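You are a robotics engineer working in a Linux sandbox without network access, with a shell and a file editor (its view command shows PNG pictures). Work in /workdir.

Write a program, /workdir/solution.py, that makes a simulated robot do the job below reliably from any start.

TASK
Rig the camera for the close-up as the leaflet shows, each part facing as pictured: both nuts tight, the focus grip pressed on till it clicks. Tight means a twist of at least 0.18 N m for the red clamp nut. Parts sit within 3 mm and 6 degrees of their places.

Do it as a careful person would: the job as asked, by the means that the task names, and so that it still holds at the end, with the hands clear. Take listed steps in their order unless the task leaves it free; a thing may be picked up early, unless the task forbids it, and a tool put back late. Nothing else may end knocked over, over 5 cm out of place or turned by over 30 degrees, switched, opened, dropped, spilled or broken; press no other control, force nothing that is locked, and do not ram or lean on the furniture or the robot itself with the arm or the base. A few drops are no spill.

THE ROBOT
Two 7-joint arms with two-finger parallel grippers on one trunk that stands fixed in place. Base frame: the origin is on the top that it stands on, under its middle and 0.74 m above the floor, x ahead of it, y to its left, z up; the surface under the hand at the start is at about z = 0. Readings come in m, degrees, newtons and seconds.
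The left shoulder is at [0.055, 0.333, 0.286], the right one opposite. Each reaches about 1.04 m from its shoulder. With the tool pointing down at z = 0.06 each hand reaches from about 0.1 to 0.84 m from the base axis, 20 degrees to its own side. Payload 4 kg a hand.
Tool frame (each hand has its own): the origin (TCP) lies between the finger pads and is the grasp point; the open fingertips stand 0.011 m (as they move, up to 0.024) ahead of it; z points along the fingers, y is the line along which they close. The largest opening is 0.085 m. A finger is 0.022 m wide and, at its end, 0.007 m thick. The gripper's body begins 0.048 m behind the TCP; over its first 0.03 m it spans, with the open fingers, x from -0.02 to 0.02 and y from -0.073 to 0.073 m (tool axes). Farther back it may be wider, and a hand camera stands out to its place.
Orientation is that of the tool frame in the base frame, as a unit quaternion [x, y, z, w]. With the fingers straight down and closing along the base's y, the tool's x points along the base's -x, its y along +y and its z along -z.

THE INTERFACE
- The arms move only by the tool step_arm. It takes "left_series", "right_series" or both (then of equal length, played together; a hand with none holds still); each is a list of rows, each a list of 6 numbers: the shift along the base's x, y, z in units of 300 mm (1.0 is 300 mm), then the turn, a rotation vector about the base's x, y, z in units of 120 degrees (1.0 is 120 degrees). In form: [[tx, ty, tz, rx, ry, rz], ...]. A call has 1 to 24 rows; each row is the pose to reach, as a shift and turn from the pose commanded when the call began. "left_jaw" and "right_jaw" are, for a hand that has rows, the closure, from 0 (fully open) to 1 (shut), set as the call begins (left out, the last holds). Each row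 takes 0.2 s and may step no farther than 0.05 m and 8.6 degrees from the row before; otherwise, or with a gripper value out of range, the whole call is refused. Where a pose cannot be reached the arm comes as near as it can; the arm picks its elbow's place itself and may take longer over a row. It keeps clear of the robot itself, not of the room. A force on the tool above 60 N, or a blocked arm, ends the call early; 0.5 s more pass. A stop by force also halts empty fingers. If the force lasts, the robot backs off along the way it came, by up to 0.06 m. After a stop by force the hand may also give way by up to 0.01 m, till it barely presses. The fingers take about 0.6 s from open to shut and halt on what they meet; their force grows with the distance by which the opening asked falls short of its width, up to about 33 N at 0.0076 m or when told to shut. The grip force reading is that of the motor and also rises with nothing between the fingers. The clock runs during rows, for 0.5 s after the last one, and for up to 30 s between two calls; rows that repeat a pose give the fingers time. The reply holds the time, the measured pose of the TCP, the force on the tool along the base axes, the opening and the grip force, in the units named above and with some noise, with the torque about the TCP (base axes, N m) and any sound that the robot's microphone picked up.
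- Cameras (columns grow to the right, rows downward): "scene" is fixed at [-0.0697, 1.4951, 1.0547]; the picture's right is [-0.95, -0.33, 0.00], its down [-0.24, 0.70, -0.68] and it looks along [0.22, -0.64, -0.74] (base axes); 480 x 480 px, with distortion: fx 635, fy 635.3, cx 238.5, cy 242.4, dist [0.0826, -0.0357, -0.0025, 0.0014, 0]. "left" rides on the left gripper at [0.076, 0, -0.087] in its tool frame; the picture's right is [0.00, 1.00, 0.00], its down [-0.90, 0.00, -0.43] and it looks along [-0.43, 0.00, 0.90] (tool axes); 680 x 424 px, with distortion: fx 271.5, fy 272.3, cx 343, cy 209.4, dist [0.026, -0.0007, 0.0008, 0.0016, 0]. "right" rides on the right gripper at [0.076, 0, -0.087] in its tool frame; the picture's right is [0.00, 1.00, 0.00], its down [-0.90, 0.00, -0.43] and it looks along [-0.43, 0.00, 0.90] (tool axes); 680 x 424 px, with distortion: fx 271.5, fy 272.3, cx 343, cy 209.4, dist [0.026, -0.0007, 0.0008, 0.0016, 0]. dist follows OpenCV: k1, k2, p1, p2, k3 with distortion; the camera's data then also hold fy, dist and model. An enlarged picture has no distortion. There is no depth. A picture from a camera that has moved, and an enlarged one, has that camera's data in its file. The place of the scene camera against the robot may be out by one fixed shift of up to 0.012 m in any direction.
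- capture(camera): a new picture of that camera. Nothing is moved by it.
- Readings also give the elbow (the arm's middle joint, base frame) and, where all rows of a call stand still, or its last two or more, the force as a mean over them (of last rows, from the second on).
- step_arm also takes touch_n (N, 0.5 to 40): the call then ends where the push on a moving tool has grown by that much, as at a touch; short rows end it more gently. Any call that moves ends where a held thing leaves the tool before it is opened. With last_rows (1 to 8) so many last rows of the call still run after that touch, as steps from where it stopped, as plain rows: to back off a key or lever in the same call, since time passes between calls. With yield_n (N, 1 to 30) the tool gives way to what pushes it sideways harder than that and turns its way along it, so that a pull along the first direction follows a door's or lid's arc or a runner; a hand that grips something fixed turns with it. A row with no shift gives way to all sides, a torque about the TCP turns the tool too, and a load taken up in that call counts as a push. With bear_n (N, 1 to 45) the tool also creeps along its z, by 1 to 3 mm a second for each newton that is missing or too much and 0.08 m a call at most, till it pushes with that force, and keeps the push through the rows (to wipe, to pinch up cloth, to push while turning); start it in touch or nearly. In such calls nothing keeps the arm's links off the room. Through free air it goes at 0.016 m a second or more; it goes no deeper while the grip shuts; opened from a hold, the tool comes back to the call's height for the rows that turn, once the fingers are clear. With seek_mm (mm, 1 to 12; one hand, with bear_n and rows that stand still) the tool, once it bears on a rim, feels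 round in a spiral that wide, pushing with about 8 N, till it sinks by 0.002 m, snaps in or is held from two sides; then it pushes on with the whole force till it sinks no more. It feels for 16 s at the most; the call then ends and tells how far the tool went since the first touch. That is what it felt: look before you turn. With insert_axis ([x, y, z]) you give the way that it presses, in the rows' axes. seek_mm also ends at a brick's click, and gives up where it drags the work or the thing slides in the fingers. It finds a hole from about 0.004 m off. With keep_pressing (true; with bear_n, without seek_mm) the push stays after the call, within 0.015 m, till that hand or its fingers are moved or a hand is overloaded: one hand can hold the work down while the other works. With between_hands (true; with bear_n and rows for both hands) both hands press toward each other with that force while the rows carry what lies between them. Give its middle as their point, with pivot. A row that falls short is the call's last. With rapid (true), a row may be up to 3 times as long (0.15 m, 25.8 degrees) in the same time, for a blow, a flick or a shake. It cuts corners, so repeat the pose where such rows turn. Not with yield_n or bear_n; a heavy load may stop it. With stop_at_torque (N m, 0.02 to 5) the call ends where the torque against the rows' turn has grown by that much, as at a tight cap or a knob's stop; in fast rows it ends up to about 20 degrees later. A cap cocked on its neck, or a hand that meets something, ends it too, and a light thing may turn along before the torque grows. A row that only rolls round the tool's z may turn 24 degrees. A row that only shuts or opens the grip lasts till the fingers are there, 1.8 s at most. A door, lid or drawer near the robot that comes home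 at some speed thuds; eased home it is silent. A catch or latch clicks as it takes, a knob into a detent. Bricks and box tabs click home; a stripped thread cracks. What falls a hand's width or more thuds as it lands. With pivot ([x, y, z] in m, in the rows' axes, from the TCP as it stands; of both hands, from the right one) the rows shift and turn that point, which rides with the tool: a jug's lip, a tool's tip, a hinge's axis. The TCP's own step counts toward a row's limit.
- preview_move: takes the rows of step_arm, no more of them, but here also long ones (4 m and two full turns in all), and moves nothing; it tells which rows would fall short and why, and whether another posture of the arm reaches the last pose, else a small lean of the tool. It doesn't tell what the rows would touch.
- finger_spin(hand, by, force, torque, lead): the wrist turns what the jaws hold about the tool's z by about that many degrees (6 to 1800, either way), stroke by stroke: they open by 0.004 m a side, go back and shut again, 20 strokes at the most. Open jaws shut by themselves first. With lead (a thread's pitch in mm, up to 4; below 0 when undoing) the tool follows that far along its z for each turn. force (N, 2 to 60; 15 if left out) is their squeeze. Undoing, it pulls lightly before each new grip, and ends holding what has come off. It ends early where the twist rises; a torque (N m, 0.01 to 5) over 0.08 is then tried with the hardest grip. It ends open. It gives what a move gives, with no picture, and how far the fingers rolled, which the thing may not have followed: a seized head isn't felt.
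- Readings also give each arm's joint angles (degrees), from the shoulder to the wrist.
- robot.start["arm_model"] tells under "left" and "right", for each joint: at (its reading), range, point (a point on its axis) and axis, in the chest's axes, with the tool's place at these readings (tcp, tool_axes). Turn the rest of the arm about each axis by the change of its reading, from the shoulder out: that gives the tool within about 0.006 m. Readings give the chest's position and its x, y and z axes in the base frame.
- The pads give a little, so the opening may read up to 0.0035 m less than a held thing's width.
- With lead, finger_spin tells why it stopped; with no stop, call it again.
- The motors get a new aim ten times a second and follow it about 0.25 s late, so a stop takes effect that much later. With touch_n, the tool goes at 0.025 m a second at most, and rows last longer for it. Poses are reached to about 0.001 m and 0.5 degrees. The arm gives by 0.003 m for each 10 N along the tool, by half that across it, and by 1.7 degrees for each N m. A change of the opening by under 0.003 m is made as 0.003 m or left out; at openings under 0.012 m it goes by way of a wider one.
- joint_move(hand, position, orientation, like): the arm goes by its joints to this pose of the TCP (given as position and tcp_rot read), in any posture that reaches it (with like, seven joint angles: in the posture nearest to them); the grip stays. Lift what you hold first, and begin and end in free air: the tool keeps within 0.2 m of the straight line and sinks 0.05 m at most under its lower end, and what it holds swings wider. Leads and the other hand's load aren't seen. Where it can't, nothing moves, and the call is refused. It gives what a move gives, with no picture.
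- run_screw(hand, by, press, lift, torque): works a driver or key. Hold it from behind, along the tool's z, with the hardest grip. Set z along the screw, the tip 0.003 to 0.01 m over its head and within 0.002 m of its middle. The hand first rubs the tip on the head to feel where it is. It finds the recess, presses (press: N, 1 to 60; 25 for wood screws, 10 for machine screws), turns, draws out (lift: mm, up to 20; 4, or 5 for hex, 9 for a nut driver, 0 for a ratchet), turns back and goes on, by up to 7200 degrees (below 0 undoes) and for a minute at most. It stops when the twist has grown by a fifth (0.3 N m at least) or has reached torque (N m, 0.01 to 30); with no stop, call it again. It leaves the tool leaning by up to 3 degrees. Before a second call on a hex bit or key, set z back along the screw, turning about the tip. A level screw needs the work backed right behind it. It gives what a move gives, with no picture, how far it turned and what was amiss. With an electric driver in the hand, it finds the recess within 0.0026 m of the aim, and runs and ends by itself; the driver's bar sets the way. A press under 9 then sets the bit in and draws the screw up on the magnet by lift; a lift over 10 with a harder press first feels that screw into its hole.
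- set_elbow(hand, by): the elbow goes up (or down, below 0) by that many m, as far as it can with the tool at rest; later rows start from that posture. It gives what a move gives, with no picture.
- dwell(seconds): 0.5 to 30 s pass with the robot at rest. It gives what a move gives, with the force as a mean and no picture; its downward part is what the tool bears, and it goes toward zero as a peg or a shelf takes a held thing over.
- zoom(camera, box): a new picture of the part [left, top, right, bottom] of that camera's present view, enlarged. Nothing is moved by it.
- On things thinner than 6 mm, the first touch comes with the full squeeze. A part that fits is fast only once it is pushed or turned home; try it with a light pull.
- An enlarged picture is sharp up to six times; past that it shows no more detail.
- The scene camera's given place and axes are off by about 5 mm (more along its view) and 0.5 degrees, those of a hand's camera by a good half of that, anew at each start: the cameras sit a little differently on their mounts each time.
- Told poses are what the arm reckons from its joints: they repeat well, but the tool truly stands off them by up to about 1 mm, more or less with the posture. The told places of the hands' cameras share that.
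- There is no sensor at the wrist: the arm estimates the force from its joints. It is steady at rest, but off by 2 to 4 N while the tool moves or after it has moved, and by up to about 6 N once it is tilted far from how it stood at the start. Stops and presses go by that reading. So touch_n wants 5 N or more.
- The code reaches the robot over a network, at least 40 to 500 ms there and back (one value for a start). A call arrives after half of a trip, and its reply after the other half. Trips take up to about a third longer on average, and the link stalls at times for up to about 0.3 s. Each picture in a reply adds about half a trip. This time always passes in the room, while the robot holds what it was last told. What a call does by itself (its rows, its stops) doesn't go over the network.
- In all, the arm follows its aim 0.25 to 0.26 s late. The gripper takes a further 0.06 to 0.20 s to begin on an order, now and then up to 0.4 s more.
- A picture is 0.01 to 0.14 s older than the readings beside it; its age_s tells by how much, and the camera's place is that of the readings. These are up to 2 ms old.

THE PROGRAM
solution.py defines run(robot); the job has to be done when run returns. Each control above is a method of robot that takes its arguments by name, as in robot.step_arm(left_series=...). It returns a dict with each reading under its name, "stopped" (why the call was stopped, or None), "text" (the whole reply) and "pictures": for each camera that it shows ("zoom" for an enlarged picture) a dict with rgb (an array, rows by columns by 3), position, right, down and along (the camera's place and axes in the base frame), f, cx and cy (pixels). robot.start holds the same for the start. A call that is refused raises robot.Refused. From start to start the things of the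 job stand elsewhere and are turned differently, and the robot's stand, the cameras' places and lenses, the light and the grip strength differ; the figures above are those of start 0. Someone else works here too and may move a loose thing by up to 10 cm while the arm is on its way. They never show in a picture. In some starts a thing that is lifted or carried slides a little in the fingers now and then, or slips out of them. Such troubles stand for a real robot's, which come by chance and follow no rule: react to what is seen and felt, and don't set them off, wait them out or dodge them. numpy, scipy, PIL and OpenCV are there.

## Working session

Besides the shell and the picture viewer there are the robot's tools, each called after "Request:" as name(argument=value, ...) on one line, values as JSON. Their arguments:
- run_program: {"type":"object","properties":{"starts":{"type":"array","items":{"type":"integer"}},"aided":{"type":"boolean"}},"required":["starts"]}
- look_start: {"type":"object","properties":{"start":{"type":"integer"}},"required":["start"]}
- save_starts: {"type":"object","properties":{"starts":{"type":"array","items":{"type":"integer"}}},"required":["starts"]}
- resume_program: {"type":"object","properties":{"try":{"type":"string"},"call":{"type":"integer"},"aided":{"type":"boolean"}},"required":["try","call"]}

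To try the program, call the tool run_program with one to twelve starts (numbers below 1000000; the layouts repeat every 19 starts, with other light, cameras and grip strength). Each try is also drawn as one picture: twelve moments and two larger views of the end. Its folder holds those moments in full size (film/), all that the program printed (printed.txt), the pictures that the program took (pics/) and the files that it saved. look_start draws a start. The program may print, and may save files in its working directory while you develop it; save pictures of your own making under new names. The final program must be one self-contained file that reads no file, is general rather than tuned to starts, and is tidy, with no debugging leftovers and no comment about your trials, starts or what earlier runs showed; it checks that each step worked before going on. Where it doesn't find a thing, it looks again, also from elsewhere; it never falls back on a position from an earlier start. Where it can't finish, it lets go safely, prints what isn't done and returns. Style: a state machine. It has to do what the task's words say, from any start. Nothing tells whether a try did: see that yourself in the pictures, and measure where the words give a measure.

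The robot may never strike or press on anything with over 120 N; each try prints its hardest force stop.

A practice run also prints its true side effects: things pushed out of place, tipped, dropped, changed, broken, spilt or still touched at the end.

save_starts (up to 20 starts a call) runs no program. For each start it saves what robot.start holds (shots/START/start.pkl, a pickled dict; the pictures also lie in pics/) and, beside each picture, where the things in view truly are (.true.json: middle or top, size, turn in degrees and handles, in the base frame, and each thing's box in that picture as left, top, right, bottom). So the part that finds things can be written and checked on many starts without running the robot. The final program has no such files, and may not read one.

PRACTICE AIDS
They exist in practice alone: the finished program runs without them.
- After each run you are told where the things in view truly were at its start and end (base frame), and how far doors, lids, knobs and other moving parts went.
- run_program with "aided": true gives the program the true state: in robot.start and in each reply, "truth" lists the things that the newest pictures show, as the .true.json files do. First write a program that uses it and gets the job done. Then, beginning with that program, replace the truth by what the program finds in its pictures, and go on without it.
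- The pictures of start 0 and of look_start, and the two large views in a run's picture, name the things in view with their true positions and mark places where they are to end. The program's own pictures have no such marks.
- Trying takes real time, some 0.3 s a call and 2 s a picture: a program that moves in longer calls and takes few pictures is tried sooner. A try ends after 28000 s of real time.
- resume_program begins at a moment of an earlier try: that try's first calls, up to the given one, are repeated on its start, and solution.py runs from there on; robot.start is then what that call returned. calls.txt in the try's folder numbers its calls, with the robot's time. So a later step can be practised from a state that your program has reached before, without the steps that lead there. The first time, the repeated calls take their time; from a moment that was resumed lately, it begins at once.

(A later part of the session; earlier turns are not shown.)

Request:
run_program(starts=[131,132,133,134,135,136,137,138,139,140,141,142])

```text
start 131: the program ran to its end; ended at 2429 s after 1308 calls; force stops 0; side effects: none; picture: runs/033_start131/film.png
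truly, at the start (base frame, m): camera sled middle [0.352, 0.06, 0.032], turned -90.0 degrees; carbon rod middle [0.453, 0.06, 0.013], turned -90.0 degrees; rod clamp middle [0.243, 0.152, 0.006], turned -8.0 degrees; carbon rod middle [0.498, 0.06, 0.013], turned -90.0 degrees; rod clamp middle [0.186, 0.051, 0.006], turned 175.0 degrees; film camera middle [0.158, 0.267, 0.041], turned 82.0 degrees; macro lens middle [0.172, 0.403, 0.025], turned -18.0 degrees; filter hood middle [0.456, 0.266, 0.039], turned -91.0 degrees; orange lens filter middle [0.485, -0.14, 0.047], turned -90.0 degrees; green lens filter middle [0.485, -0.18, 0.047], turned -90.0 degrees; memory cartridge middle [0.485, -0.26, 0.022], turned -90.0 degrees; camera battery middle [0.42, 0.399, 0.025], turned 100.0 degrees; accessory bar middle [0.249, -0.112, 0.013], turned 176.0 degrees; little monitor middle [0.399, -0.241, 0.026], turned -159.0 degrees; camera microphone middle [0.311, -0.282, 0.021], turned 45.0 degrees; camera floodlight middle [0.593, -0.247, 0.023], turned 158.0 degrees
truly, at the end (base frame, m): camera sled middle [0.352, 0.06, 0.032], turned -90.0 degrees; carbon rod middle [0.4, 0.06, 0.03], turned 90.0 degrees; rod clamp middle [0.371, -0.073, 0.043], turned 90.0 degrees; carbon rod middle [0.34, 0.061, 0.03], turned -90.0 degrees; film camera middle [0.37, 0.105, 0.081], turned -90.0 degrees; macro lens middle [0.167, 0.404, 0.032], turned 62.0 degrees; filter hood middle [0.456, 0.266, 0.039], turned -91.0 degrees; orange lens filter middle [0.485, -0.14, 0.047], turned -90.0 degrees; green lens filter middle [0.485, -0.18, 0.047], turned -90.0 degrees; memory cartridge middle [0.485, -0.26, 0.022], turned -90.0 degrees; camera battery middle [0.42, 0.399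, 0.025], turned 100.0 degrees; accessory bar middle [0.249, -0.112, 0.013], turned 176.0 degrees; little monitor middle [0.399, -0.241, 0.026], turned -159.0 degrees; camera microphone middle [0.311, -0.282, 0.021], turned 45.0 degrees; camera floodlight middle [0.593, -0.247, 0.023], turned 158.0 degrees; white diffuser middle [0.485, -0.22, 0.034], turned -90.0 degrees
grasp: the fingers did not close on the clamp
retry: the lens does not go in
retry: the lens does not go in
retry: the lens does not go in
retry: the lens does not go in
retry: the lens does not go in
retry: the lens does not go in
retry: the lens does not go in
retry: the lens does not go in
retry: the lens does not go in
retry: the lens does not go in
retry: the lens does not go in
retry: the lens does not go in
not fitted: lens, cartridge, battery, hood, orange, green, bar, microphone, floodlight, monitor, diffuser

start 132: the program ran to its end; ended at 1728 s after 628 calls; force stops 0; side effects: none; picture: runs/033_start132/film.png
truly, at the start (base frame, m): camera sled middle [0.352, 0.61, 0.032], turned -90.0 degrees; carbon rod middle [0.453, 0.61, 0.013], turned -90.0 degrees; rod clamp middle [0.243, 0.723, 0.006], turned -162.0 degrees; carbon rod middle [0.498, 0.61, 0.013], turned -90.0 degrees; rod clamp middle [0.189, 0.406, 0.006], turned 38.0 degrees; film camera middle [0.112, 0.888, 0.041], turned 41.0 degrees; macro lens middle [0.136, 0.636, 0.025], turned 100.0 degrees; filter hood middle [0.472, 0.871, 0.039], turned -81.0 degrees; orange lens filter middle [0.485, 0.41, 0.047], turned -90.0 degrees; green lens filter middle [0.485, 0.37, 0.047], turned -90.0 degrees; memory cartridge middle [0.485, 0.29, 0.022], turned -90.0 degrees; camera battery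 middle [0.301, 0.937, 0.025], turned -44.0 degrees; accessory bar middle [0.052, 0.497, 0.013], turned 87.0 degrees; little monitor middle [0.352, 0.274, 0.026], turned -157.0 degrees; camera microphone middle [0.234, 0.584, 0.021], turned 37.0 degrees; camera floodlight middle [0.201, 0.279, 0.023], turned 73.0 degrees
truly, at the end (base frame, m): camera sled middle [0.352, 0.61, 0.032], turned -90.0 degrees; carbon rod middle [0.4, 0.609, 0.03], turned 90.0 degrees; rod clamp middle [0.371, 0.744, 0.043], turned 90.0 degrees; carbon rod middle [0.341, 0.61, 0.03], turned 90.0 degrees; rod clamp middle [0.371, 0.475, 0.043], turned 89.0 degrees; film camera middle [0.371, 0.655, 0.081], turned -90.0 degrees; macro lens middle [0.371, 0.593, 0.077], turned -90.0 degrees; filter hood middle [0.371, 0.529, 0.077], turned 90.0 degrees; orange lens filter middle [0.372, 0.541, 0.093], turned -90.0 degrees; green lens filter middle [0.372, 0.517, 0.093], turned -90.0 degrees; memory cartridge middle [0.371, 0.66, 0.114], turned -90.0 degrees; camera battery middle [0.371, 0.68, 0.107], turned 90.0 degrees; accessory bar middle [0.371, 0.639, 0.125], turned -91.0 degrees; little monitor middle [0.311, 0.64, 0.152], turned -91.0 degrees; camera microphone middle [0.371, 0.637, 0.147], turned -91.0 degrees; camera floodlight middle [0.431, 0.634, 0.149], turned -89.0 degrees
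grasp: the left arm stopped: stopped in row 4 (left hand): the held thing left the tool; the commanded pose is now the measured one
the camera is rigged

start 133: the program ran to its end; ended at 1429 s after 577 calls; force stops 0; side effects: none; picture: runs/033_start133/film.png
truly, at the start (base frame, m): camera sled middle [0.352, 0.66, 0.032], turned -90.0 degrees; carbon rod middle [0.453, 0.66, 0.013], turned -90.0 degrees; rod clamp middle [0.14, 0.715, 0.006], turned 139.0 degrees; carbon rod middle [0.498, 0.66, 0.013], turned -90.0 degrees; rod clamp middle [0.151, 0.609, 0.006], turned -65.0 degrees; film camera middle [0.108, 0.906, 0.041], turned -152.0 degrees; macro lens middle [0.433, 0.883, 0.025], turned -126.0 degrees; filter hood middle [0.414, 0.985, 0.039], turned -9.0 degrees; orange lens filter middle [0.485, 0.46, 0.047], turned -90.0 degrees; green lens filter middle [0.485, 0.42, 0.047], turned -90.0 degrees; memory cartridge middle [0.485, 0.34, 0.022], turned -90.0 degrees; camera battery middle [0.166, 1.007, 0.025], turned 154.0 degrees; accessory bar middle [0.386, 0.401, 0.013], turned 168.0 degrees; little monitor middle [0.166, 0.488, 0.026], turned -73.0 degrees; camera microphone middle [0.249, 0.507, 0.021], turned -88.0 degrees; camera floodlight middle [0.242, 0.283, 0.023], turned -171.0 degrees
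truly, at the end (base frame, m): camera sled middle [0.352, 0.66, 0.032], turned -90.0 degrees; carbon rod middle [0.399, 0.661, 0.03], turned 90.0 degrees; rod clamp middle [0.371, 0.794, 0.043], turned -90.0 degrees; carbon rod middle [0.34, 0.661, 0.03], turned 90.0 degrees; rod clamp middle [0.37, 0.525, 0.043], turned 90.0 degrees; film camera middle [0.37, 0.705, 0.081], turned -89.0 degrees; macro lens middle [0.372, 0.643, 0.077], turned -89.0 degrees; filter hood middle [0.37, 0.58, 0.077], turned -90.0 degrees; orange lens filter middle [0.37, 0.593, 0.093], turned -90.0 degrees; green lens filter middle [0.37, 0.569, 0.093], turned -90.0 degrees; memory cartridge middle [0.37, 0.711, 0.114], turned -89.0 degrees; camera battery middle [0.37, 0.73, 0.107], turned -89.0 degrees; accessory bar middle [0.37, 0.689, 0.125], turned -89.0 degrees; little monitor middle [0.31, 0.688, 0.152], turned -89.0 degrees; camera microphone middle [0.37, 0.688, 0.147], turned -89.0 degrees; camera floodlight middle [0.43, 0.687, 0.149], turned -89.0 degrees
the camera is rigged

start 134: the program ran to its end; ended at 1679 s after 616 calls; force stops 0; side effects: none; picture: runs/033_start134/film.png
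truly, at the start (base frame, m): camera sled middle [0.352, 0.06, 0.032], turned -90.0 degrees; carbon rod middle [0.453, 0.06, 0.013], turned -90.0 degrees; rod clamp middle [0.058, 0.102, 0.006], turned 39.0 degrees; carbon rod middle [0.498, 0.06, 0.013], turned -90.0 degrees; rod clamp middle [0.069, -0.096, 0.006], turned 170.0 degrees; film camera middle [0.181, 0.351, 0.041], turned -74.0 degrees; macro lens middle [0.293, 0.295, 0.029], turned -97.0 degrees; filter hood middle [0.405, 0.283, 0.039], turned -160.0 degrees; orange lens filter middle [0.485, -0.14, 0.047], turned -90.0 degrees; green lens filter middle [0.485, -0.18, 0.047], turned -90.0 degrees; memory cartridge middle [0.485, -0.26, 0.022], turned -90.0 degrees; camera battery middle [0.228, 0.233, 0.025], turned -4.0 degrees; accessory bar middle [0.3, -0.185, 0.013], turned -83.0 degrees; little monitor middle [0.17, 0.106, 0.026], turned -81.0 degrees; camera microphone middle [0.186, -0.12, 0.021], turned -155.0 degrees; camera floodlight middle [0.389, -0.287, 0.023], turned 12.0 degrees
truly, at the end (base frame, m): camera sled middle [0.352, 0.06, 0.032], turned -90.0 degrees; carbon rod middle [0.4, 0.06, 0.03], turned 90.0 degrees; rod clamp middle [0.371, -0.074, 0.043], turned -91.0 degrees; carbon rod middle [0.34, 0.061, 0.03], turned -90.0 degrees; film camera middle [0.37, 0.105, 0.081], turned -90.0 degrees; macro lens middle [0.37, 0.043, 0.077], turned -90.0 degrees; filter hood middle [0.371, -0.02, 0.077], turned 90.0 degrees; orange lens filter middle [0.371, -0.008, 0.093], turned -90.0 degrees; green lens filter middle [0.371, -0.032, 0.093], turned -90.0 degrees; memory cartridge middle [0.37, 0.111, 0.114], turned -89.0 degrees; camera battery middle [0.37, 0.131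, 0.107], turned -90.0 degrees; accessory bar middle [0.369, 0.09, 0.125], turned 90.0 degrees; camera microphone middle [0.369, 0.088, 0.147], turned -90.0 degrees; camera floodlight middle [0.429, 0.085, 0.149], turned -91.0 degrees; white diffuser middle [0.43, 0.073, 0.16], turned -91.0 degrees; red clamp nut middle [0.37, 0.195, 0.058], turned -17.0 degrees
grasp: the right arm stopped: stopped in row 4 (right hand): the held thing left the tool; the commanded pose is now the measured one
the camera is rigged

start 135: the program ran to its end; ended at 1679 s after 643 calls; force stops 0; side effects: none; picture: runs/033_start135/film.png
truly, at the start (base frame, m): camera sled middle [0.352, 0.56, 0.032], turned -90.0 degrees; carbon rod middle [0.453, 0.56, 0.013], turned -90.0 degrees; rod clamp middle [0.169, 0.692, 0.006], turned -16.0 degrees; carbon rod middle [0.498, 0.56, 0.013], turned -90.0 degrees; rod clamp middle [0.379, 0.268, 0.006], turned 97.0 degrees; film camera middle [0.159, 0.81, 0.041], turned 113.0 degrees; macro lens middle [0.413, 0.831, 0.025], turned 101.0 degrees; filter hood middle [0.62, 0.898, 0.039], turned 162.0 degrees; orange lens filter middle [0.485, 0.36, 0.047], turned -90.0 degrees; green lens filter middle [0.485, 0.32, 0.047], turned -90.0 degrees; memory cartridge middle [0.485, 0.24, 0.022], turned -90.0 degrees; camera battery middle [0.556, 0.819, 0.025], turned -144.0 degrees; accessory bar middle [0.288, 0.333, 0.013], turned -92.0 degrees; little monitor middle [0.077, 0.465, 0.026], turned 78.0 degrees; camera microphone middle [0.246, 0.455, 0.021], turned 85.0 degrees; camera floodlight middle [0.391, 0.19, 0.023], turned 73.0 degrees
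truly, at the end (base frame, m): camera sled middle [0.352, 0.56, 0.032], turned -90.0 degrees; carbon rod middle [0.399, 0.559, 0.03], turned 90.0 degrees; rod clamp middle [0.37, 0.694, 0.043], turned 90.0 degrees; carbon rod middle [0.34, 0.56, 0.03], turned -90.0 degrees; rod clamp middle [0.37, 0.426, 0.043], turned 90.0 degrees; film camera middle [0.37, 0.605, 0.081], turned -90.0 degrees; macro lens middle [0.37, 0.543, 0.077], turned -90.0 degrees; filter hood middle [0.369, 0.48, 0.077], turned -90.0 degrees; orange lens filter middle [0.37, 0.493, 0.093], turned -90.0 degrees; green lens filter middle [0.37, 0.468, 0.093], turned -90.0 degrees; memory cartridge middle [0.371, 0.611, 0.114], turned -90.0 degrees; camera battery middle [0.37, 0.63, 0.107], turned 90.0 degrees; accessory bar middle [0.37, 0.589, 0.125], turned 89.0 degrees; little monitor middle [0.31, 0.59, 0.152], turned -90.0 degrees; camera microphone middle [0.37, 0.587, 0.147], turned -92.0 degrees; camera floodlight middle [0.43, 0.584, 0.149], turned -91.0 degrees
the camera is rigged

start 136: the program ran to its end; ended at 1606 s after 660 calls; force stops 0; side effects: none; picture: runs/033_start136/film.png
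truly, at the start (base frame, m): camera sled middle [0.352, 0.36, 0.032], turned -90.0 degrees; carbon rod middle [0.453, 0.36, 0.013], turned -90.0 degrees; rod clamp middle [0.322, 0.549, 0.006], turned -97.0 degrees; carbon rod middle [0.498, 0.36, 0.013], turned -90.0 degrees; rod clamp middle [0.407, 0.136, 0.006], turned -158.0 degrees; macro lens middle [0.219, 0.42, 0.025], turned -54.0 degrees; filter hood middle [0.597, 0.656, 0.039], turned -136.0 degrees; orange lens filter middle [0.485, 0.16, 0.047], turned -90.0 degrees; green lens filter middle [0.485, 0.12, 0.047], turned -90.0 degrees; memory cartridge middle [0.485, 0.04, 0.022], turned -90.0 degrees; camera battery middle [0.205, 0.593, 0.025], turned 28.0 degrees; accessory bar middle [0.203, 0.279, 0.013], turned 16.0 degrees; little monitor middle [0.138, 0.027, 0.026], turned 113.0 degrees; camera microphone middle [0.25, 0.034, 0.021], turned 148.0 degrees; camera floodlight middle [0.271, 0.136, 0.023], turned -103.0 degrees; white diffuser middle [0.485, 0.08, 0.034], turned -90.0 degrees
truly, at the end (base frame, m): camera sled middle [0.352, 0.36, 0.032], turned -90.0 degrees; carbon rod middle [0.4, 0.359, 0.03], turned 90.0 degrees; rod clamp middle [0.371, 0.226, 0.043], turned 90.0 degrees; carbon rod middle [0.34, 0.36, 0.03], turned 90.0 degrees; rod clamp middle [0.37, 0.494, 0.043], turned 90.0 degrees; film camera middle [0.37, 0.404, 0.081], turned -89.0 degrees; macro lens middle [0.372, 0.342, 0.077], turned -89.0 degrees; filter hood middle [0.37, 0.28, 0.077], turned 90.0 degrees; orange lens filter middle [0.371, 0.291, 0.093], turned -90.0 degrees; green lens filter middle [0.371, 0.267, 0.093], turned -90.0 degrees; memory cartridge middle [0.371, 0.41, 0.114], turned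 -89.0 degrees; camera battery middle [0.37, 0.429, 0.107], turned -89.0 degrees; accessory bar middle [0.371, 0.388, 0.125], turned 91.0 degrees; little monitor middle [0.311, 0.387, 0.152], turned -89.0 degrees; camera microphone middle [0.371, 0.387, 0.147], turned -89.0 degrees; camera floodlight middle [0.431, 0.384, 0.149], turned -89.0 degrees
the camera is rigged

start 137: the program ran to its end; ended at 1471 s after 565 calls; force stops 0; side effects: none; picture: runs/033_start137/film.png
truly, at the start (base frame, m): camera sled middle [0.352, 0.06, 0.032], turned -90.0 degrees; carbon rod middle [0.453, 0.06, 0.013], turned -90.0 degrees; rod clamp middle [0.202, 0.234, 0.006], turned -42.0 degrees; carbon rod middle [0.498, 0.06, 0.013], turned -90.0 degrees; rod clamp middle [0.245, -0.159, 0.006], turned -78.0 degrees; film camera middle [0.188, 0.063, 0.041], turned -44.0 degrees; macro lens middle [0.236, 0.368, 0.025], turned 87.0 degrees; filter hood middle [0.511, 0.324, 0.039], turned 73.0 degrees; orange lens filter middle [0.485, -0.14, 0.047], turned -90.0 degrees; green lens filter middle [0.485, -0.18, 0.047], turned -90.0 degrees; memory cartridge middle [0.485, -0.26, 0.022], turned -90.0 degrees; camera battery middle [0.297, 0.247, 0.025], turned 76.0 degrees; accessory bar middle [0.354, -0.26, 0.013], turned 157.0 degrees; little monitor middle [0.115, -0.043, 0.026], turned -37.0 degrees; camera microphone middle [0.234, -0.086, 0.021], turned -63.0 degrees; camera floodlight middle [0.139, -0.261, 0.023], turned 135.0 degrees
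truly, at the end (base frame, m): camera sled middle [0.352, 0.06, 0.032], turned -90.0 degrees; carbon rod middle [0.4, 0.061, 0.03], turned 90.0 degrees; rod clamp middle [0.37, -0.074, 0.043], turned 89.0 degrees; carbon rod middle [0.341, 0.059, 0.03], turned -90.0 degrees; rod clamp middle [0.37, 0.195, 0.043], turned -90.0 degrees; film camera middle [0.371, 0.104, 0.081], turned -90.0 degrees; macro lens middle [0.37, 0.043, 0.077], turned -89.0 degrees; filter hood middle [0.37, -0.02, 0.077], turned -90.0 degrees; orange lens filter middle [0.371, -0.008, 0.093], turned -90.0 degrees; green lens filter middle [0.37, -0.032, 0.093], turned -90.0 degrees; memory cartridge middle [0.371, 0.111, 0.114], turned -89.0 degrees; camera battery middle [0.371, 0.129, 0.107], turned -90.0 degrees; accessory bar middle [0.371, 0.089, 0.125], turned -90.0 degrees; little monitor middle [0.311, 0.088, 0.152], turned -90.0 degrees; camera microphone middle [0.371, 0.087, 0.147], turned -90.0 degrees; camera floodlight middle [0.431, 0.084, 0.149], turned -90.0 degrees
the camera is rigged

start 138: the program ran to its end; ended at 1438 s after 570 calls; force stops 0; side effects: none; picture: runs/033_start138/film.png
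truly, at the start (base frame, m): camera sled middle [0.352, 0.06, 0.032], turned -90.0 degrees; carbon rod middle [0.453, 0.06, 0.013], turned -90.0 degrees; rod clamp middle [0.195, 0.11, 0.006], turned 60.0 degrees; carbon rod middle [0.498, 0.06, 0.013], turned -90.0 degrees; rod clamp middle [0.386, -0.253, 0.006], turned 144.0 degrees; film camera middle [0.204, 0.374, 0.041], turned -13.0 degrees; macro lens middle [0.092, 0.13, 0.025], turned 55.0 degrees; filter hood middle [0.63, 0.35, 0.039], turned -125.0 degrees; orange lens filter middle [0.485, -0.14, 0.047], turned -90.0 degrees; green lens filter middle [0.485, -0.18, 0.047], turned -90.0 degrees; memory cartridge middle [0.485, -0.26, 0.022], turned -90.0 degrees; camera battery middle [0.174, 0.208, 0.025], turned -32.0 degrees; accessory bar middle [0.287, -0.152, 0.013], turned -86.0 degrees; little monitor middle [0.104, -0.048, 0.026], turned 81.0 degrees; camera microphone middle [0.154, -0.25, 0.021], turned 28.0 degrees; camera floodlight middle [0.052, -0.161, 0.023], turned 118.0 degrees
truly, at the end (base frame, m): camera sled middle [0.352, 0.06, 0.032], turned -90.0 degrees; carbon rod middle [0.4, 0.06, 0.03], turned 90.0 degrees; rod clamp middle [0.371, -0.074, 0.043], turned -91.0 degrees; carbon rod middle [0.341, 0.06, 0.03], turned -90.0 degrees; rod clamp middle [0.37, 0.194, 0.043], turned 90.0 degrees; film camera middle [0.37, 0.105, 0.081], turned -90.0 degrees; macro lens middle [0.371, 0.043, 0.077], turned -90.0 degrees; filter hood middle [0.371, -0.02, 0.077], turned -90.0 degrees; orange lens filter middle [0.371, -0.008, 0.093], turned -90.0 degrees; green lens filter middle [0.371, -0.031, 0.093], turned -90.0 degrees; memory cartridge middle [0.371, 0.11, 0.114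], turned -90.0 degrees; camera battery middle [0.371, 0.13, 0.107], turned 90.0 degrees; accessory bar middle [0.371, 0.09, 0.125], turned 90.0 degrees; little monitor middle [0.311, 0.089, 0.152], turned -90.0 degrees; camera microphone middle [0.371, 0.088, 0.147], turned -89.0 degrees; camera floodlight middle [0.431, 0.086, 0.149], turned -89.0 degrees
the camera is rigged

start 139: the program ran to its end; ended at 1955 s after 714 calls; force stops 0; side effects: none; picture: runs/033_start139/film.png
truly, at the start (base frame, m): camera sled middle [0.326, 0.359, 0.032], turned -91.0 degrees; carbon rod middle [0.439, 0.354, 0.013], turned -91.0 degrees; rod clamp middle [0.154, 0.436, 0.006], turned -108.0 degrees; carbon rod middle [0.484, 0.354, 0.013], turned -91.0 degrees; rod clamp middle [0.168, 0.178, 0.006], turned -117.0 degrees; film camera middle [0.107, 0.597, 0.041], turned -126.0 degrees; macro lens middle [0.529, 0.643, 0.025], turned 150.0 degrees; filter hood middle [0.378, 0.7, 0.039], turned -57.0 degrees; orange lens filter middle [0.485, 0.16, 0.047], turned -90.0 degrees; green lens filter middle [0.485, 0.12, 0.047], turned -90.0 degrees; memory cartridge middle [0.485, 0.04, 0.022], turned -90.0 degrees; camera battery middle [0.402, 0.583, 0.025], turned 8.0 degrees; accessory bar middle [0.309, 0.169, 0.013], turned -91.0 degrees; little monitor middle [0.36, -0.006, 0.026], turned -162.0 degrees; camera microphone middle [0.267, 0.059, 0.021], turned 19.0 degrees; camera floodlight middle [0.366, 0.084, 0.023], turned 50.0 degrees
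truly, at the end (base frame, m): camera sled middle [0.327, 0.358, 0.032], turned -91.0 degrees; carbon rod middle [0.315, 0.359, 0.03], turned 89.0 degrees; rod clamp middle [0.347, 0.492, 0.043], turned 89.0 degrees; carbon rod middle [0.375, 0.358, 0.03], turned 89.0 degrees; rod clamp middle [0.343, 0.223, 0.043], turned 89.0 degrees; film camera middle [0.346, 0.403, 0.081], turned -90.0 degrees; macro lens middle [0.346, 0.341, 0.077], turned -90.0 degrees; filter hood middle [0.344, 0.278, 0.077], turned -90.0 degrees; orange lens filter middle [0.344, 0.29, 0.093], turned -90.0 degrees; green lens filter middle [0.344, 0.266, 0.093], turned -91.0 degrees; memory cartridge middle [0.346, 0.409, 0.114], turned -90.0 degrees; camera battery middle [0.346, 0.428, 0.107], turned -90.0 degrees; accessory bar middle [0.346, 0.387, 0.125], turned 89.0 degrees; little monitor middle [0.286, 0.388, 0.152], turned -90.0 degrees; camera microphone middle [0.346, 0.386, 0.147], turned -90.0 degrees; camera floodlight middle [0.406, 0.382, 0.149], turned -90.0 degrees
grasp: the fingers did not close on the nut
grasp: the left arm stopped: stopped in row 4 (left hand): the held thing left the tool; the commanded pose is now the measured one
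the camera is rigged

start 140: the program ran to its end; ended at 2745 s after 851 calls; force stops 0; side effects: none; picture: runs/033_start140/film.png
truly, at the start (base frame, m): camera sled middle [0.352, 0.16, 0.032], turned -90.0 degrees; carbon rod middle [0.453, 0.16, 0.013], turned -90.0 degrees; rod clamp middle [0.238, 0.184, 0.006], turned 25.0 degrees; carbon rod middle [0.498, 0.16, 0.013], turned -90.0 degrees; rod clamp middle [0.325, -0.059, 0.006], turned 176.0 degrees; film camera middle [0.109, 0.437, 0.041], turned 178.0 degrees; macro lens middle [0.595, 0.455, 0.025], turned -13.0 degrees; filter hood middle [0.311, 0.503, 0.039], turned 75.0 degrees; orange lens filter middle [0.485, -0.04, 0.047], turned -90.0 degrees; green lens filter middle [0.485, -0.08, 0.047], turned -90.0 degrees; memory cartridge middle [0.485, -0.16, 0.022], turned -90.0 degrees; camera battery middle [0.499, 0.422, 0.025], turned 132.0 degrees; accessory bar middle [0.112, 0.086, 0.013], turned 154.0 degrees; little monitor middle [0.024, -0.096, 0.026], turned 17.0 degrees; camera microphone middle [0.345, -0.158, 0.021], turned -130.0 degrees; camera floodlight middle [0.218, -0.138, 0.023], turned 116.0 degrees
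truly, at the end (base frame, m): camera sled middle [0.352, 0.16, 0.032], turned -90.0 degrees; carbon rod middle [0.401, 0.16, 0.03], turned -90.0 degrees; rod clamp middle [0.371, 0.026, 0.043], turned -91.0 degrees; carbon rod middle [0.34, 0.161, 0.03], turned -90.0 degrees; rod clamp middle [0.37, 0.294, 0.043], turned -91.0 degrees; film camera middle [0.37, 0.205, 0.081], turned -90.0 degrees; macro lens middle [0.371, 0.143, 0.077], turned -90.0 degrees; filter hood middle [0.37, 0.08, 0.077], turned -90.0 degrees; orange lens filter middle [0.371, 0.092, 0.093], turned -90.0 degrees; green lens filter middle [0.371, 0.068, 0.093], turned -90.0 degrees; memory cartridge middle [0.371, 0.211, 0.114], turned -89.0 degrees; camera battery middle [0.37, 0.23, 0.107], turned -89.0 degrees; accessory bar middle [0.371, 0.189, 0.125], turned 91.0 degrees; little monitor middle [0.311, 0.189, 0.152], turned -89.0 degrees; camera microphone middle [0.371, 0.187, 0.147], turned -89.0 degrees; camera floodlight middle [0.431, 0.185, 0.149], turned -89.0 degrees
grasp: the left arm stopped: stopped in row 5 (left hand): the held thing left the tool; the commanded pose is now the measured one
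carry: the right arm stopped: stopped in row 10 (right hand): the held thing left the tool; the commanded pose is now the measured one
the camera is rigged

start 141: the program ran to its end; ended at 1664 s after 646 calls; force stops 0; side effects: none; picture: runs/033_start141/film.png
truly, at the start (base frame, m): camera sled middle [0.352, 0.16, 0.032], turned -90.0 degrees; carbon rod middle [0.453, 0.16, 0.013], turned -90.0 degrees; rod clamp middle [0.445, 0.489, 0.006], turned -42.0 degrees; carbon rod middle [0.498, 0.16, 0.013], turned -90.0 degrees; rod clamp middle [0.204, 0.114, 0.006], turned -41.0 degrees; film camera middle [0.189, 0.44, 0.041], turned -32.0 degrees; macro lens middle [0.226, 0.265, 0.025], turned 176.0 degrees; filter hood middle [0.453, 0.38, 0.039], turned -2.0 degrees; orange lens filter middle [0.485, -0.04, 0.047], turned -90.0 degrees; green lens filter middle [0.485, -0.08, 0.047], turned -90.0 degrees; memory cartridge middle [0.485, -0.16, 0.022], turned -90.0 degrees; camera battery middle [0.534, 0.417, 0.025], turned -170.0 degrees; accessory bar middle [0.276, -0.056, 0.013], turned -96.0 degrees; little monitor middle [0.248, -0.118, 0.026], turned 170.0 degrees; camera microphone middle [0.109, 0.077, 0.021], turned -40.0 degrees; camera floodlight middle [0.34, -0.166, 0.023], turned 161.0 degrees
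truly, at the end (base frame, m): camera sled middle [0.352, 0.16, 0.032], turned -90.0 degrees; carbon rod middle [0.4, 0.161, 0.03], turned -90.0 degrees; rod clamp middle [0.369, 0.294, 0.043], turned -89.0 degrees; carbon rod middle [0.34, 0.161, 0.03], turned -90.0 degrees; rod clamp middle [0.37, 0.026, 0.043], turned 89.0 degrees; film camera middle [0.369, 0.205, 0.081], turned -90.0 degrees; macro lens middle [0.37, 0.143, 0.077], turned -90.0 degrees; filter hood middle [0.37, 0.08, 0.077], turned 90.0 degrees; orange lens filter middle [0.37, 0.092, 0.093], turned -90.0 degrees; green lens filter middle [0.369, 0.068, 0.093], turned -90.0 degrees; memory cartridge middle [0.369, 0.211, 0.114], turned -89.0 degrees; camera battery middle [0.37, 0.23, 0.107], turned -90.0 degrees; accessory bar middle [0.37, 0.189, 0.125], turned 91.0 degrees; little monitor middle [0.309, 0.188, 0.152], turned -89.0 degrees; camera microphone middle [0.369, 0.187, 0.147], turned -89.0 degrees; camera floodlight middle [0.429, 0.185, 0.149], turned -89.0 degrees
grasp: the left arm stopped: stopped in row 6 (left hand): the held thing left the tool; the commanded pose is now the measured one
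the camera is rigged

start 142: the program ran to its end; ended at 1545 s after 616 calls; force stops 0; side effects: none; picture: runs/033_start142/film.png
truly, at the start (base frame, m): camera sled middle [0.343, 0.071, 0.032], turned -88.0 degrees; carbon rod middle [0.453, 0.06, 0.013], turned -90.0 degrees; rod clamp middle [0.174, -0.058, 0.006], turned -162.0 degrees; carbon rod middle [0.498, 0.06, 0.013], turned -90.0 degrees; rod clamp middle [0.3, -0.281, 0.006], turned 155.0 degrees; film camera middle [0.132, 0.198, 0.041], turned -48.0 degrees; macro lens middle [0.335, 0.393, 0.025], turned -150.0 degrees; filter hood middle [0.549, 0.329, 0.039], turned 97.0 degrees; orange lens filter middle [0.485, -0.14, 0.047], turned -90.0 degrees; green lens filter middle [0.485, -0.18, 0.047], turned -90.0 degrees; memory cartridge middle [0.485, -0.26, 0.022], turned -90.0 degrees; camera battery middle [0.443, 0.288, 0.025], turned 150.0 degrees; accessory bar middle [0.307, -0.161, 0.013], turned -83.0 degrees; little monitor middle [0.196, 0.055, 0.026], turned -129.0 degrees; camera microphone middle [0.093, -0.102, 0.021], turned -118.0 degrees; camera floodlight middle [0.395, -0.309, 0.023], turned -101.0 degrees
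truly, at the end (base frame, m): camera sled middle [0.343, 0.071, 0.032], turned -88.0 degrees; carbon rod middle [0.39, 0.073, 0.03], turned 92.0 degrees; rod clamp middle [0.366, -0.063, 0.043], turned 92.0 degrees; carbon rod middle [0.331, 0.071, 0.03], turned -88.0 degrees; rod clamp middle [0.355, 0.206, 0.043], turned 92.0 degrees; film camera middle [0.359, 0.116, 0.081], turned -87.0 degrees; macro lens middle [0.362, 0.054, 0.077], turned -87.0 degrees; filter hood middle [0.364, -0.008, 0.077], turned -88.0 degrees; orange lens filter middle [0.362, 0.004, 0.093], turned -88.0 degrees; green lens filter middle [0.363, -0.021, 0.093], turned -87.0 degrees; memory cartridge middle [0.358, 0.122, 0.114], turned -87.0 degrees; camera battery middle [0.358, 0.141, 0.107], turned -87.0 degrees; accessory bar middle [0.359, 0.1, 0.125], turned 92.0 degrees; little monitor middle [0.299, 0.097, 0.152], turned -88.0 degrees; camera microphone middle [0.359, 0.098, 0.147], turned -88.0 degrees; camera floodlight middle [0.419, 0.098, 0.149], turned -88.0 degrees
grasp: the fingers did not close on the grip
inspect: the grip is not where it was
the camera is rigged
```

View /workdir/runs/033_start131/film.png

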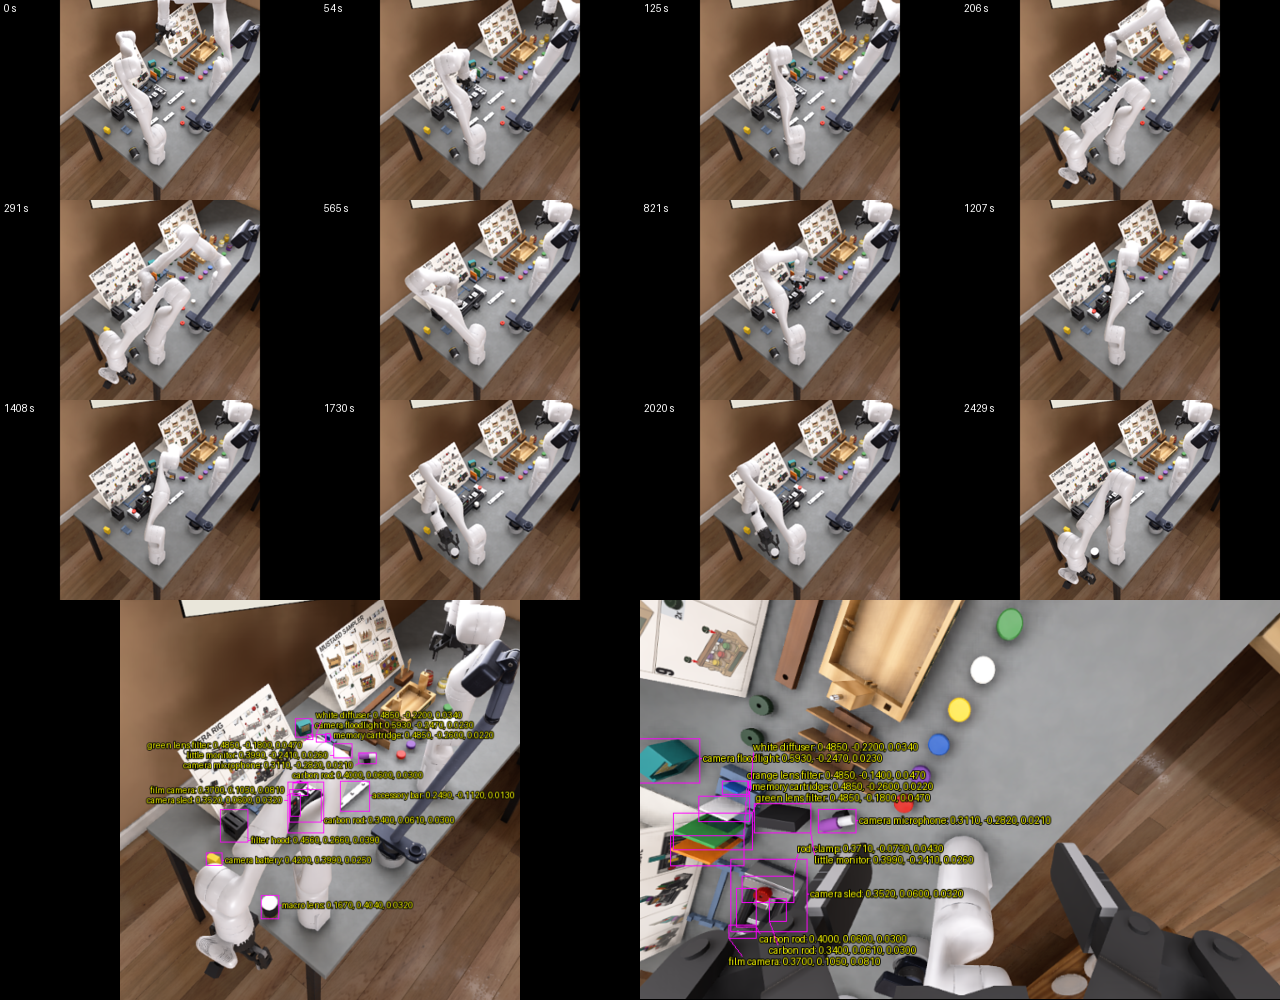

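```bash
cd /workdir; ls runs/033_start131 runs/033_start131/pics | head -30; ls runs/033_start131/pics | wc -l; grep -n "" runs/033_start131/calls.txt | sed -n 215,300p | cut -c1-220; cat w/mp.py
```

```text
runs/033_start131:
calls.txt
film
film.png
pics
printed.txt
solution.py

runs/033_start131/pics:
000_left.json
000_left.png
000_right.json
000_right.png
000_scene.json
000_scene.png
008_zoom.json
008_zoom.png
010_zoom.json
010_zoom.png
013_zoom.json
013_zoom.png
015_zoom.json
015_zoom.png
018_zoom.json
018_zoom.png
024_zoom.json
024_zoom.png
026_zoom.json
026_zoom.png
029_zoom.json
638
215:215 648.1 s step_arm
216:216 648.4 s zoom
217:217 650.1 s step_arm
218:218 652.5 s step_arm
219:219 653.6 s step_arm
220:220 655.6 s step_arm
221:221 663.8 s step_arm
222:222 665.0 s step_arm
223:223 665.3 s zoom
224:224 666.5 s step_arm
225:225 670.1 s step_arm
226:226 671.5 s step_arm
227:227 671.8 s zoom
228:228 673.6 s step_arm
229:229 675.4 s step_arm
230:230 675.7 s zoom
231:231 676.9 s zoom
232:232 678.2 s step_arm
233:233 679.6 s step_arm
234:234 679.8 s zoom
235:235 681.7 s step_arm
236:236 684.3 s step_arm
237:237 684.5 s zoom
238:238 687.5 s step_arm
239:239 689.4 s step_arm
240:240 689.7 s zoom
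241:241 693.8 s step_arm
242:242 694.1 s zoom
243:243 698.0 s step_arm
244:244 698.2 s zoom
245:245 702.2 s step_arm
246:246 702.5 s zoom
247:247 707.9 s step_arm
248:248 710.4 s step_arm
249:249 759.9 s finger_spin
250:250 761.4 s step_arm
251:251 762.3 s step_arm
252:252 820.8 s finger_spin
253:253 822.3 s step_arm
254:254 823.2 s step_arm
255:255 881.7 s finger_spin
256:256 883.2 s step_arm
257:257 884.1 s step_arm
258:258 911.0 s finger_spin
259:259 912.5 s step_arm
260:260 913.5 s step_arm
261:261 925.4 s finger_spin
262:262 926.9 s step_arm
263:263 928.8 s step_arm
264:264 929.1 s zoom
265:265 936.0 s step_arm
266:266 936.3 s zoom
267:267 937.5 s step_arm
268:268 941.2 s step_arm
269:269 943.1 s step_arm
270:270 943.4 s zoom
271:271 945.3 s step_arm
272:272 950.2 s step_arm
273:273 954.8 s step_arm
274:274 955.1 s zoom
275:275 956.1 s zoom
276:276 957.6 s step_arm
277:277 958.9 s step_arm
278:278 959.2 s zoom
279:279 961.0 s step_arm
280:280 963.5 s step_arm
281:281 964.7 s step_arm
282:282 965.7 s step_arm
283:283 965.9 s zoom
284:284 967.7 s step_arm
285:285 970.6 s step_arm
286:286 971.8 s step_arm
287:287 972.8 s step_arm
288:288 973.2 s zoom
289:289 974.9 s step_arm
290:290 977.7 s step_arm
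291:291 978.6 s step_arm
292:292 978.9 s zoom
293:293 981.3 s step_arm
294:294 983.3 s step_arm
295:295 983.5 s zoom
296:296 985.3 s step_arm
297:297 987.2 s step_arm
298:298 991.8 s step_arm
299:299 993.5 s step_arm
300:300 993.8 s zoom
import sys,glob
from PIL import Image, ImageDraw
# mp.py RUN cols cell n1 n2 ... : labelled montage of a run's own pictures
run=sys.argv[1]; cols=int(sys.argv[2]); cell=int(sys.argv[3]); ns=sys.argv[4:]
h=int(cell*0.72)
W=Image.new('RGB',(cell*cols,h*((len(ns)+cols-1)//cols)))
for j,n in enumerate(ns):
    i=Image.open(glob.glob(f'/workdir/runs/{run}/pics/{int(n):03d}_*.png')[0]).convert('RGB'); s=min(cell/i.width,h/i.height)
    i=i.resize((int(i.width*s),int(i.height*s)),Image.LANCZOS); ImageDraw.Draw(i).text((3,3),n,fill=(255,0,255))
    W.paste(i,((j%cols)*cell,(j//cols)*h))
W.save('/tmp/m.png')
```

```bash
cd /workdir; ls runs/033_start131/pics | grep png | sed -n 95,150p | tr '\n' ' '; python3 w/mp.py 033_start131 4 480 270 274 275 278 283 288 292 295 300 $(ls runs/033_start131/pics | grep png | cut -d_ -f1 | awk '$1>300 && $1<1000' | head -7 | tr '\n' ' ')
```

```text
1267_zoom.png 1272_zoom.png 1277_zoom.png 1282_zoom.png 1287_zoom.png 128_zoom.png 1293_zoom.png 1296_zoom.png 1301_zoom.png 1306_zoom.png 130_zoom.png 1311_zoom.png 1317_zoom.png 1322_zoom.png 1327_zoom.png 132_zoom.png 1332_zoom.png 1337_zoom.png 1342_zoom.png 1347_zoom.png 1352_zoom.png 1357_zoom.png 1362_zoom.png 140_zoom.png 143_zoom.png 147_zoom.png 150_zoom.png 151_zoom.png 155_zoom.png 158_zoom.png 161_zoom.png 165_zoom.png 167_zoom.png 169_zoom.png 171_zoom.png 176_zoom.png 179_zoom.png 180_zoom.png 183_zoom.png 187_zoom.png 190_zoom.png 198_zoom.png 203_zoom.png 206_zoom.png 207_zoom.png 210_zoom.png 214_zoom.png 217_zoom.png 239_zoom.png 242_zoom.png 247_zoom.png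 251_zoom.png 254_zoom.png 262_zoom.png 266_zoom.png 269_zoom.png Traceback (most recent call last):
  File "/workdir/w/mp.py", line 8, in <module>
    i=Image.open(glob.glob(f'/workdir/runs/{run}/pics/{int(n):03d}_*.png')[0]).convert('RGB'); s=min(cell/i.width,h/i.height)
                 ~~~~~~~~~~~~~~~~~~~~~~~~~~~~~~~~~~~~~~~~~~~~~~~~~~~~~~~~~^^^
IndexError: list index out of range
```

View /tmp/m.png

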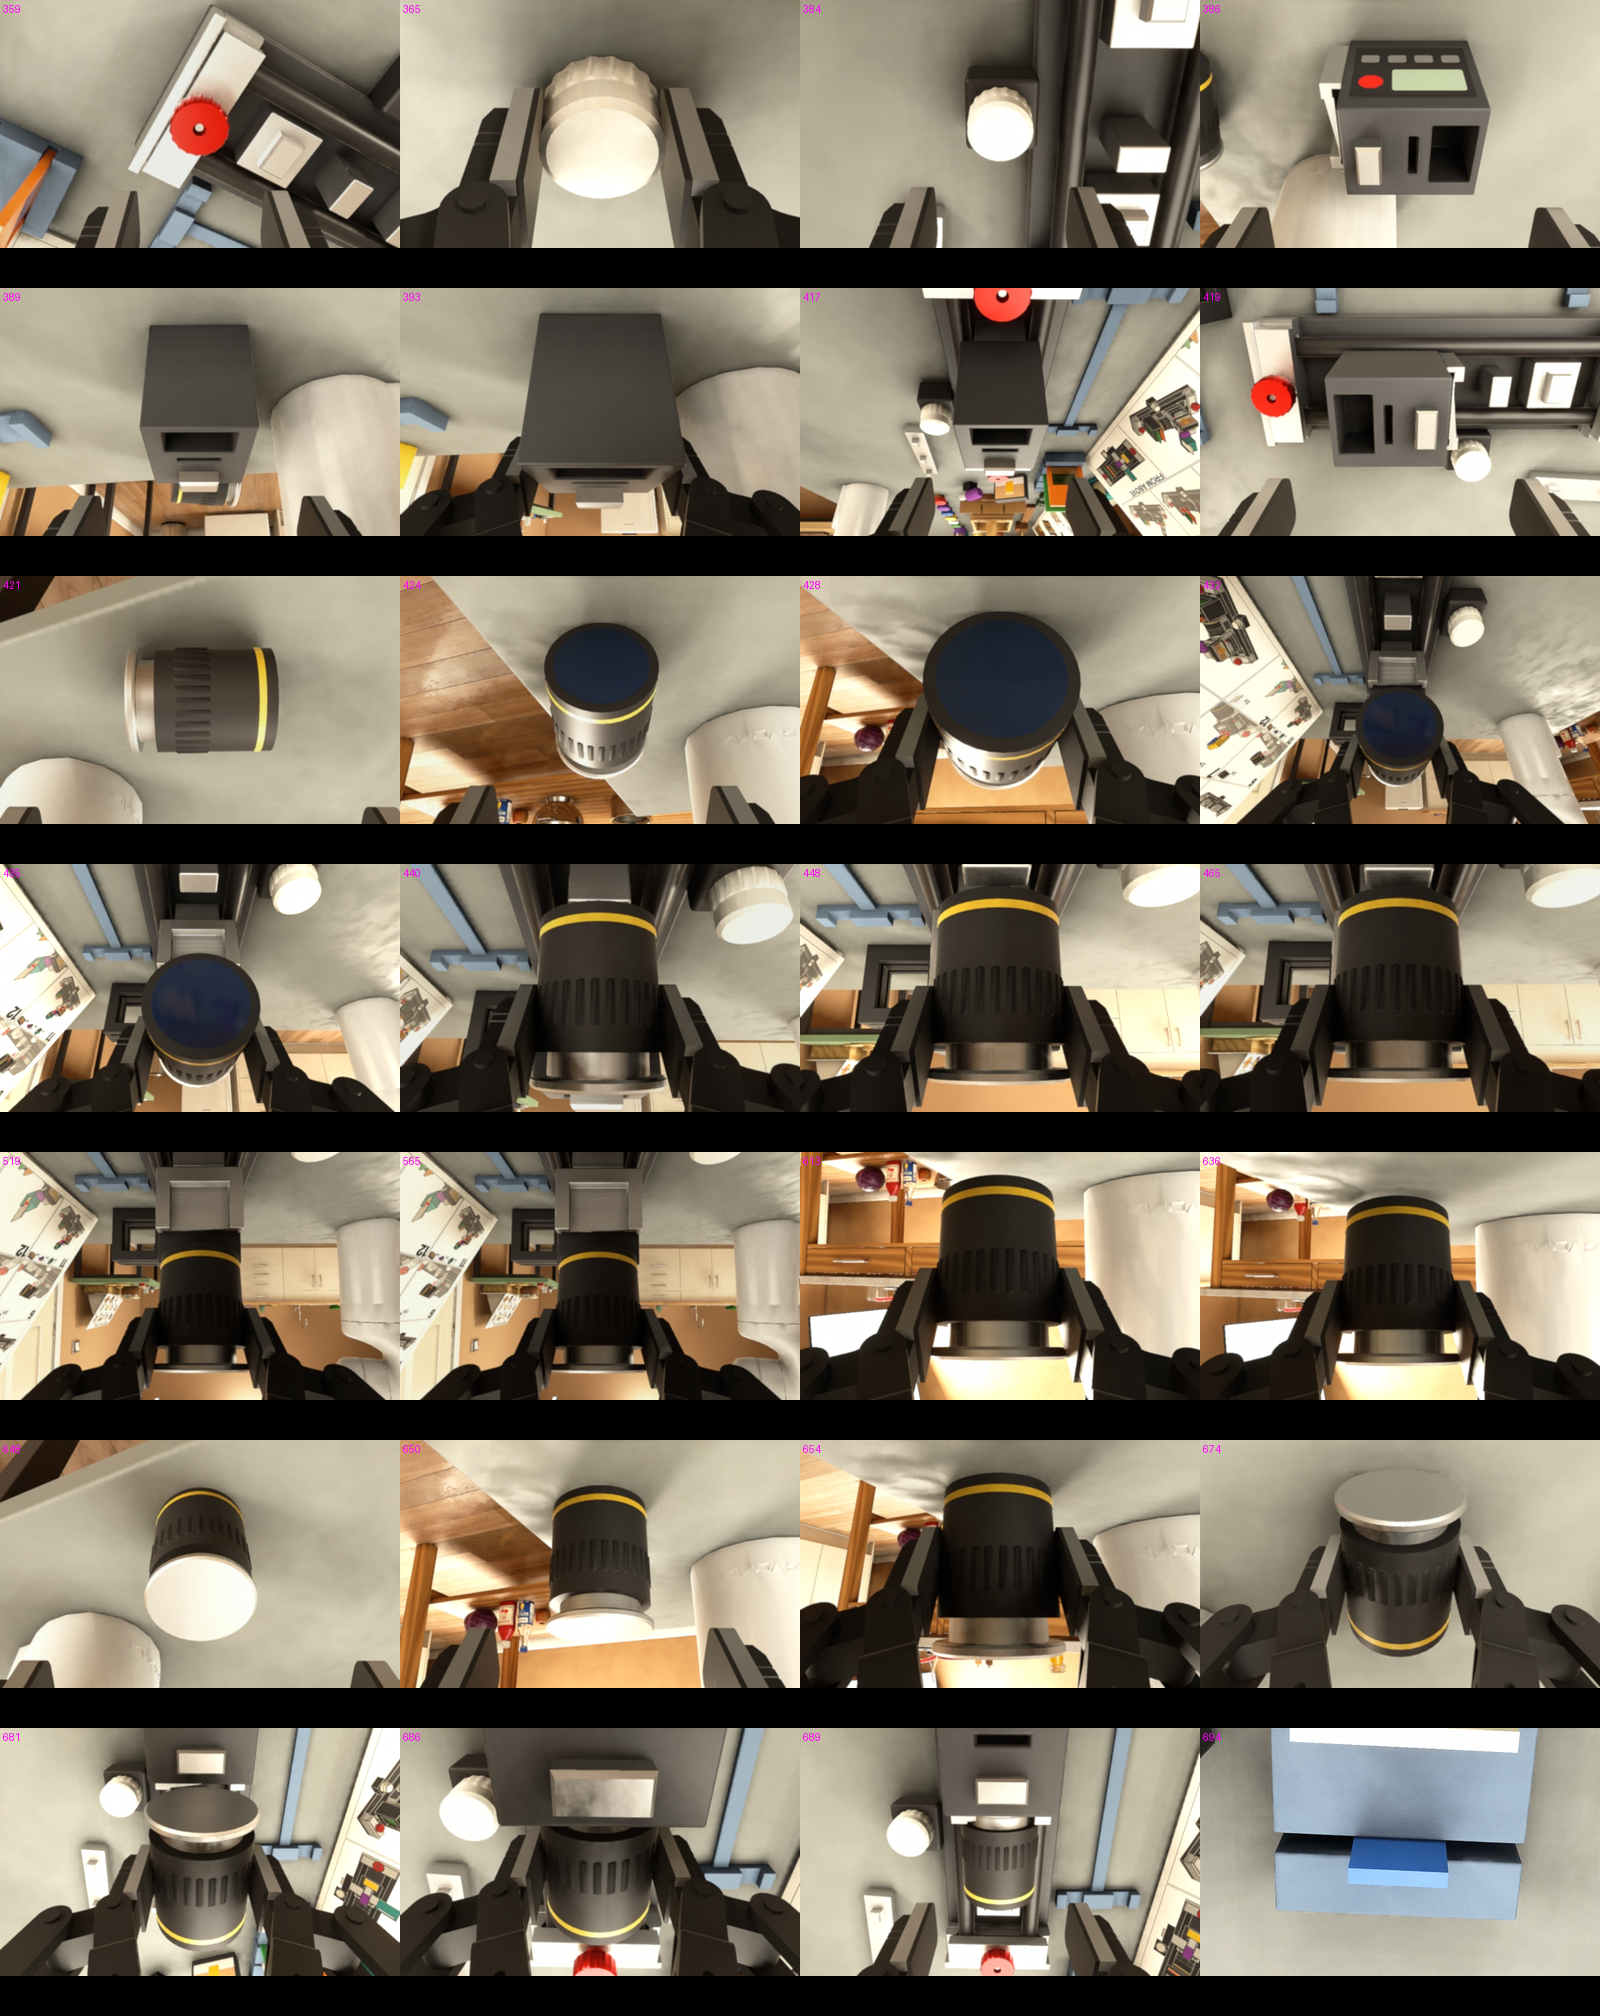

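```bash
cd /workdir; L=$(ls runs/033_start131/pics | grep png | cut -d_ -f1 | sort -n | awk '$1>300' | tr '\n' ' '); echo $L | cut -c1-900; python3 w/mp.py 033_start131 4 400 $(echo $L | cut -d' ' -f1-20)
```

```text
308 310 314 318 319 322 327 332 337 340 345 347 349 353 357 358 361 367 372 375 378 380 382 384 388 391 392 396 400 403 407 410 414 417 421 424 429 432 436 439 444 447 452 456 461 464 469 472 476 479 484 487 492 495 499 504 505 508 513 516 521 524 529 532 537 540 545 548 553 557 561 564 569 572 577 580 585 588 593 596 600 603 607 610 614 619 622 627 632 638 643 648 653 658 663 668 673 678 683 688 694 697 702 707 713 718 723 728 733 738 743 748 753 758 763 769 772 777 783 788 793 798 803 808 813 818 823 828 833 838 844 847 852 857 863 868 873 878 883 888 893 898 903 908 913 919 922 927 932 937 942 948 953 958 963 968 973 978 983 988 994 997 1002 1007 1012 1017 1022 1027 1033 1038 1043 1048 1053 1058 1063 1069 1072 1077 1082 1087 1092 1097 1102 1107 1112 1117 1123 1128 1133 1138 1144 1147 1152 1157 1162 1167 1172 1177 1182 1187 1192 1197 1202 1207 1212 1219 1222 1227 1232 1237 1242 1247 12
```

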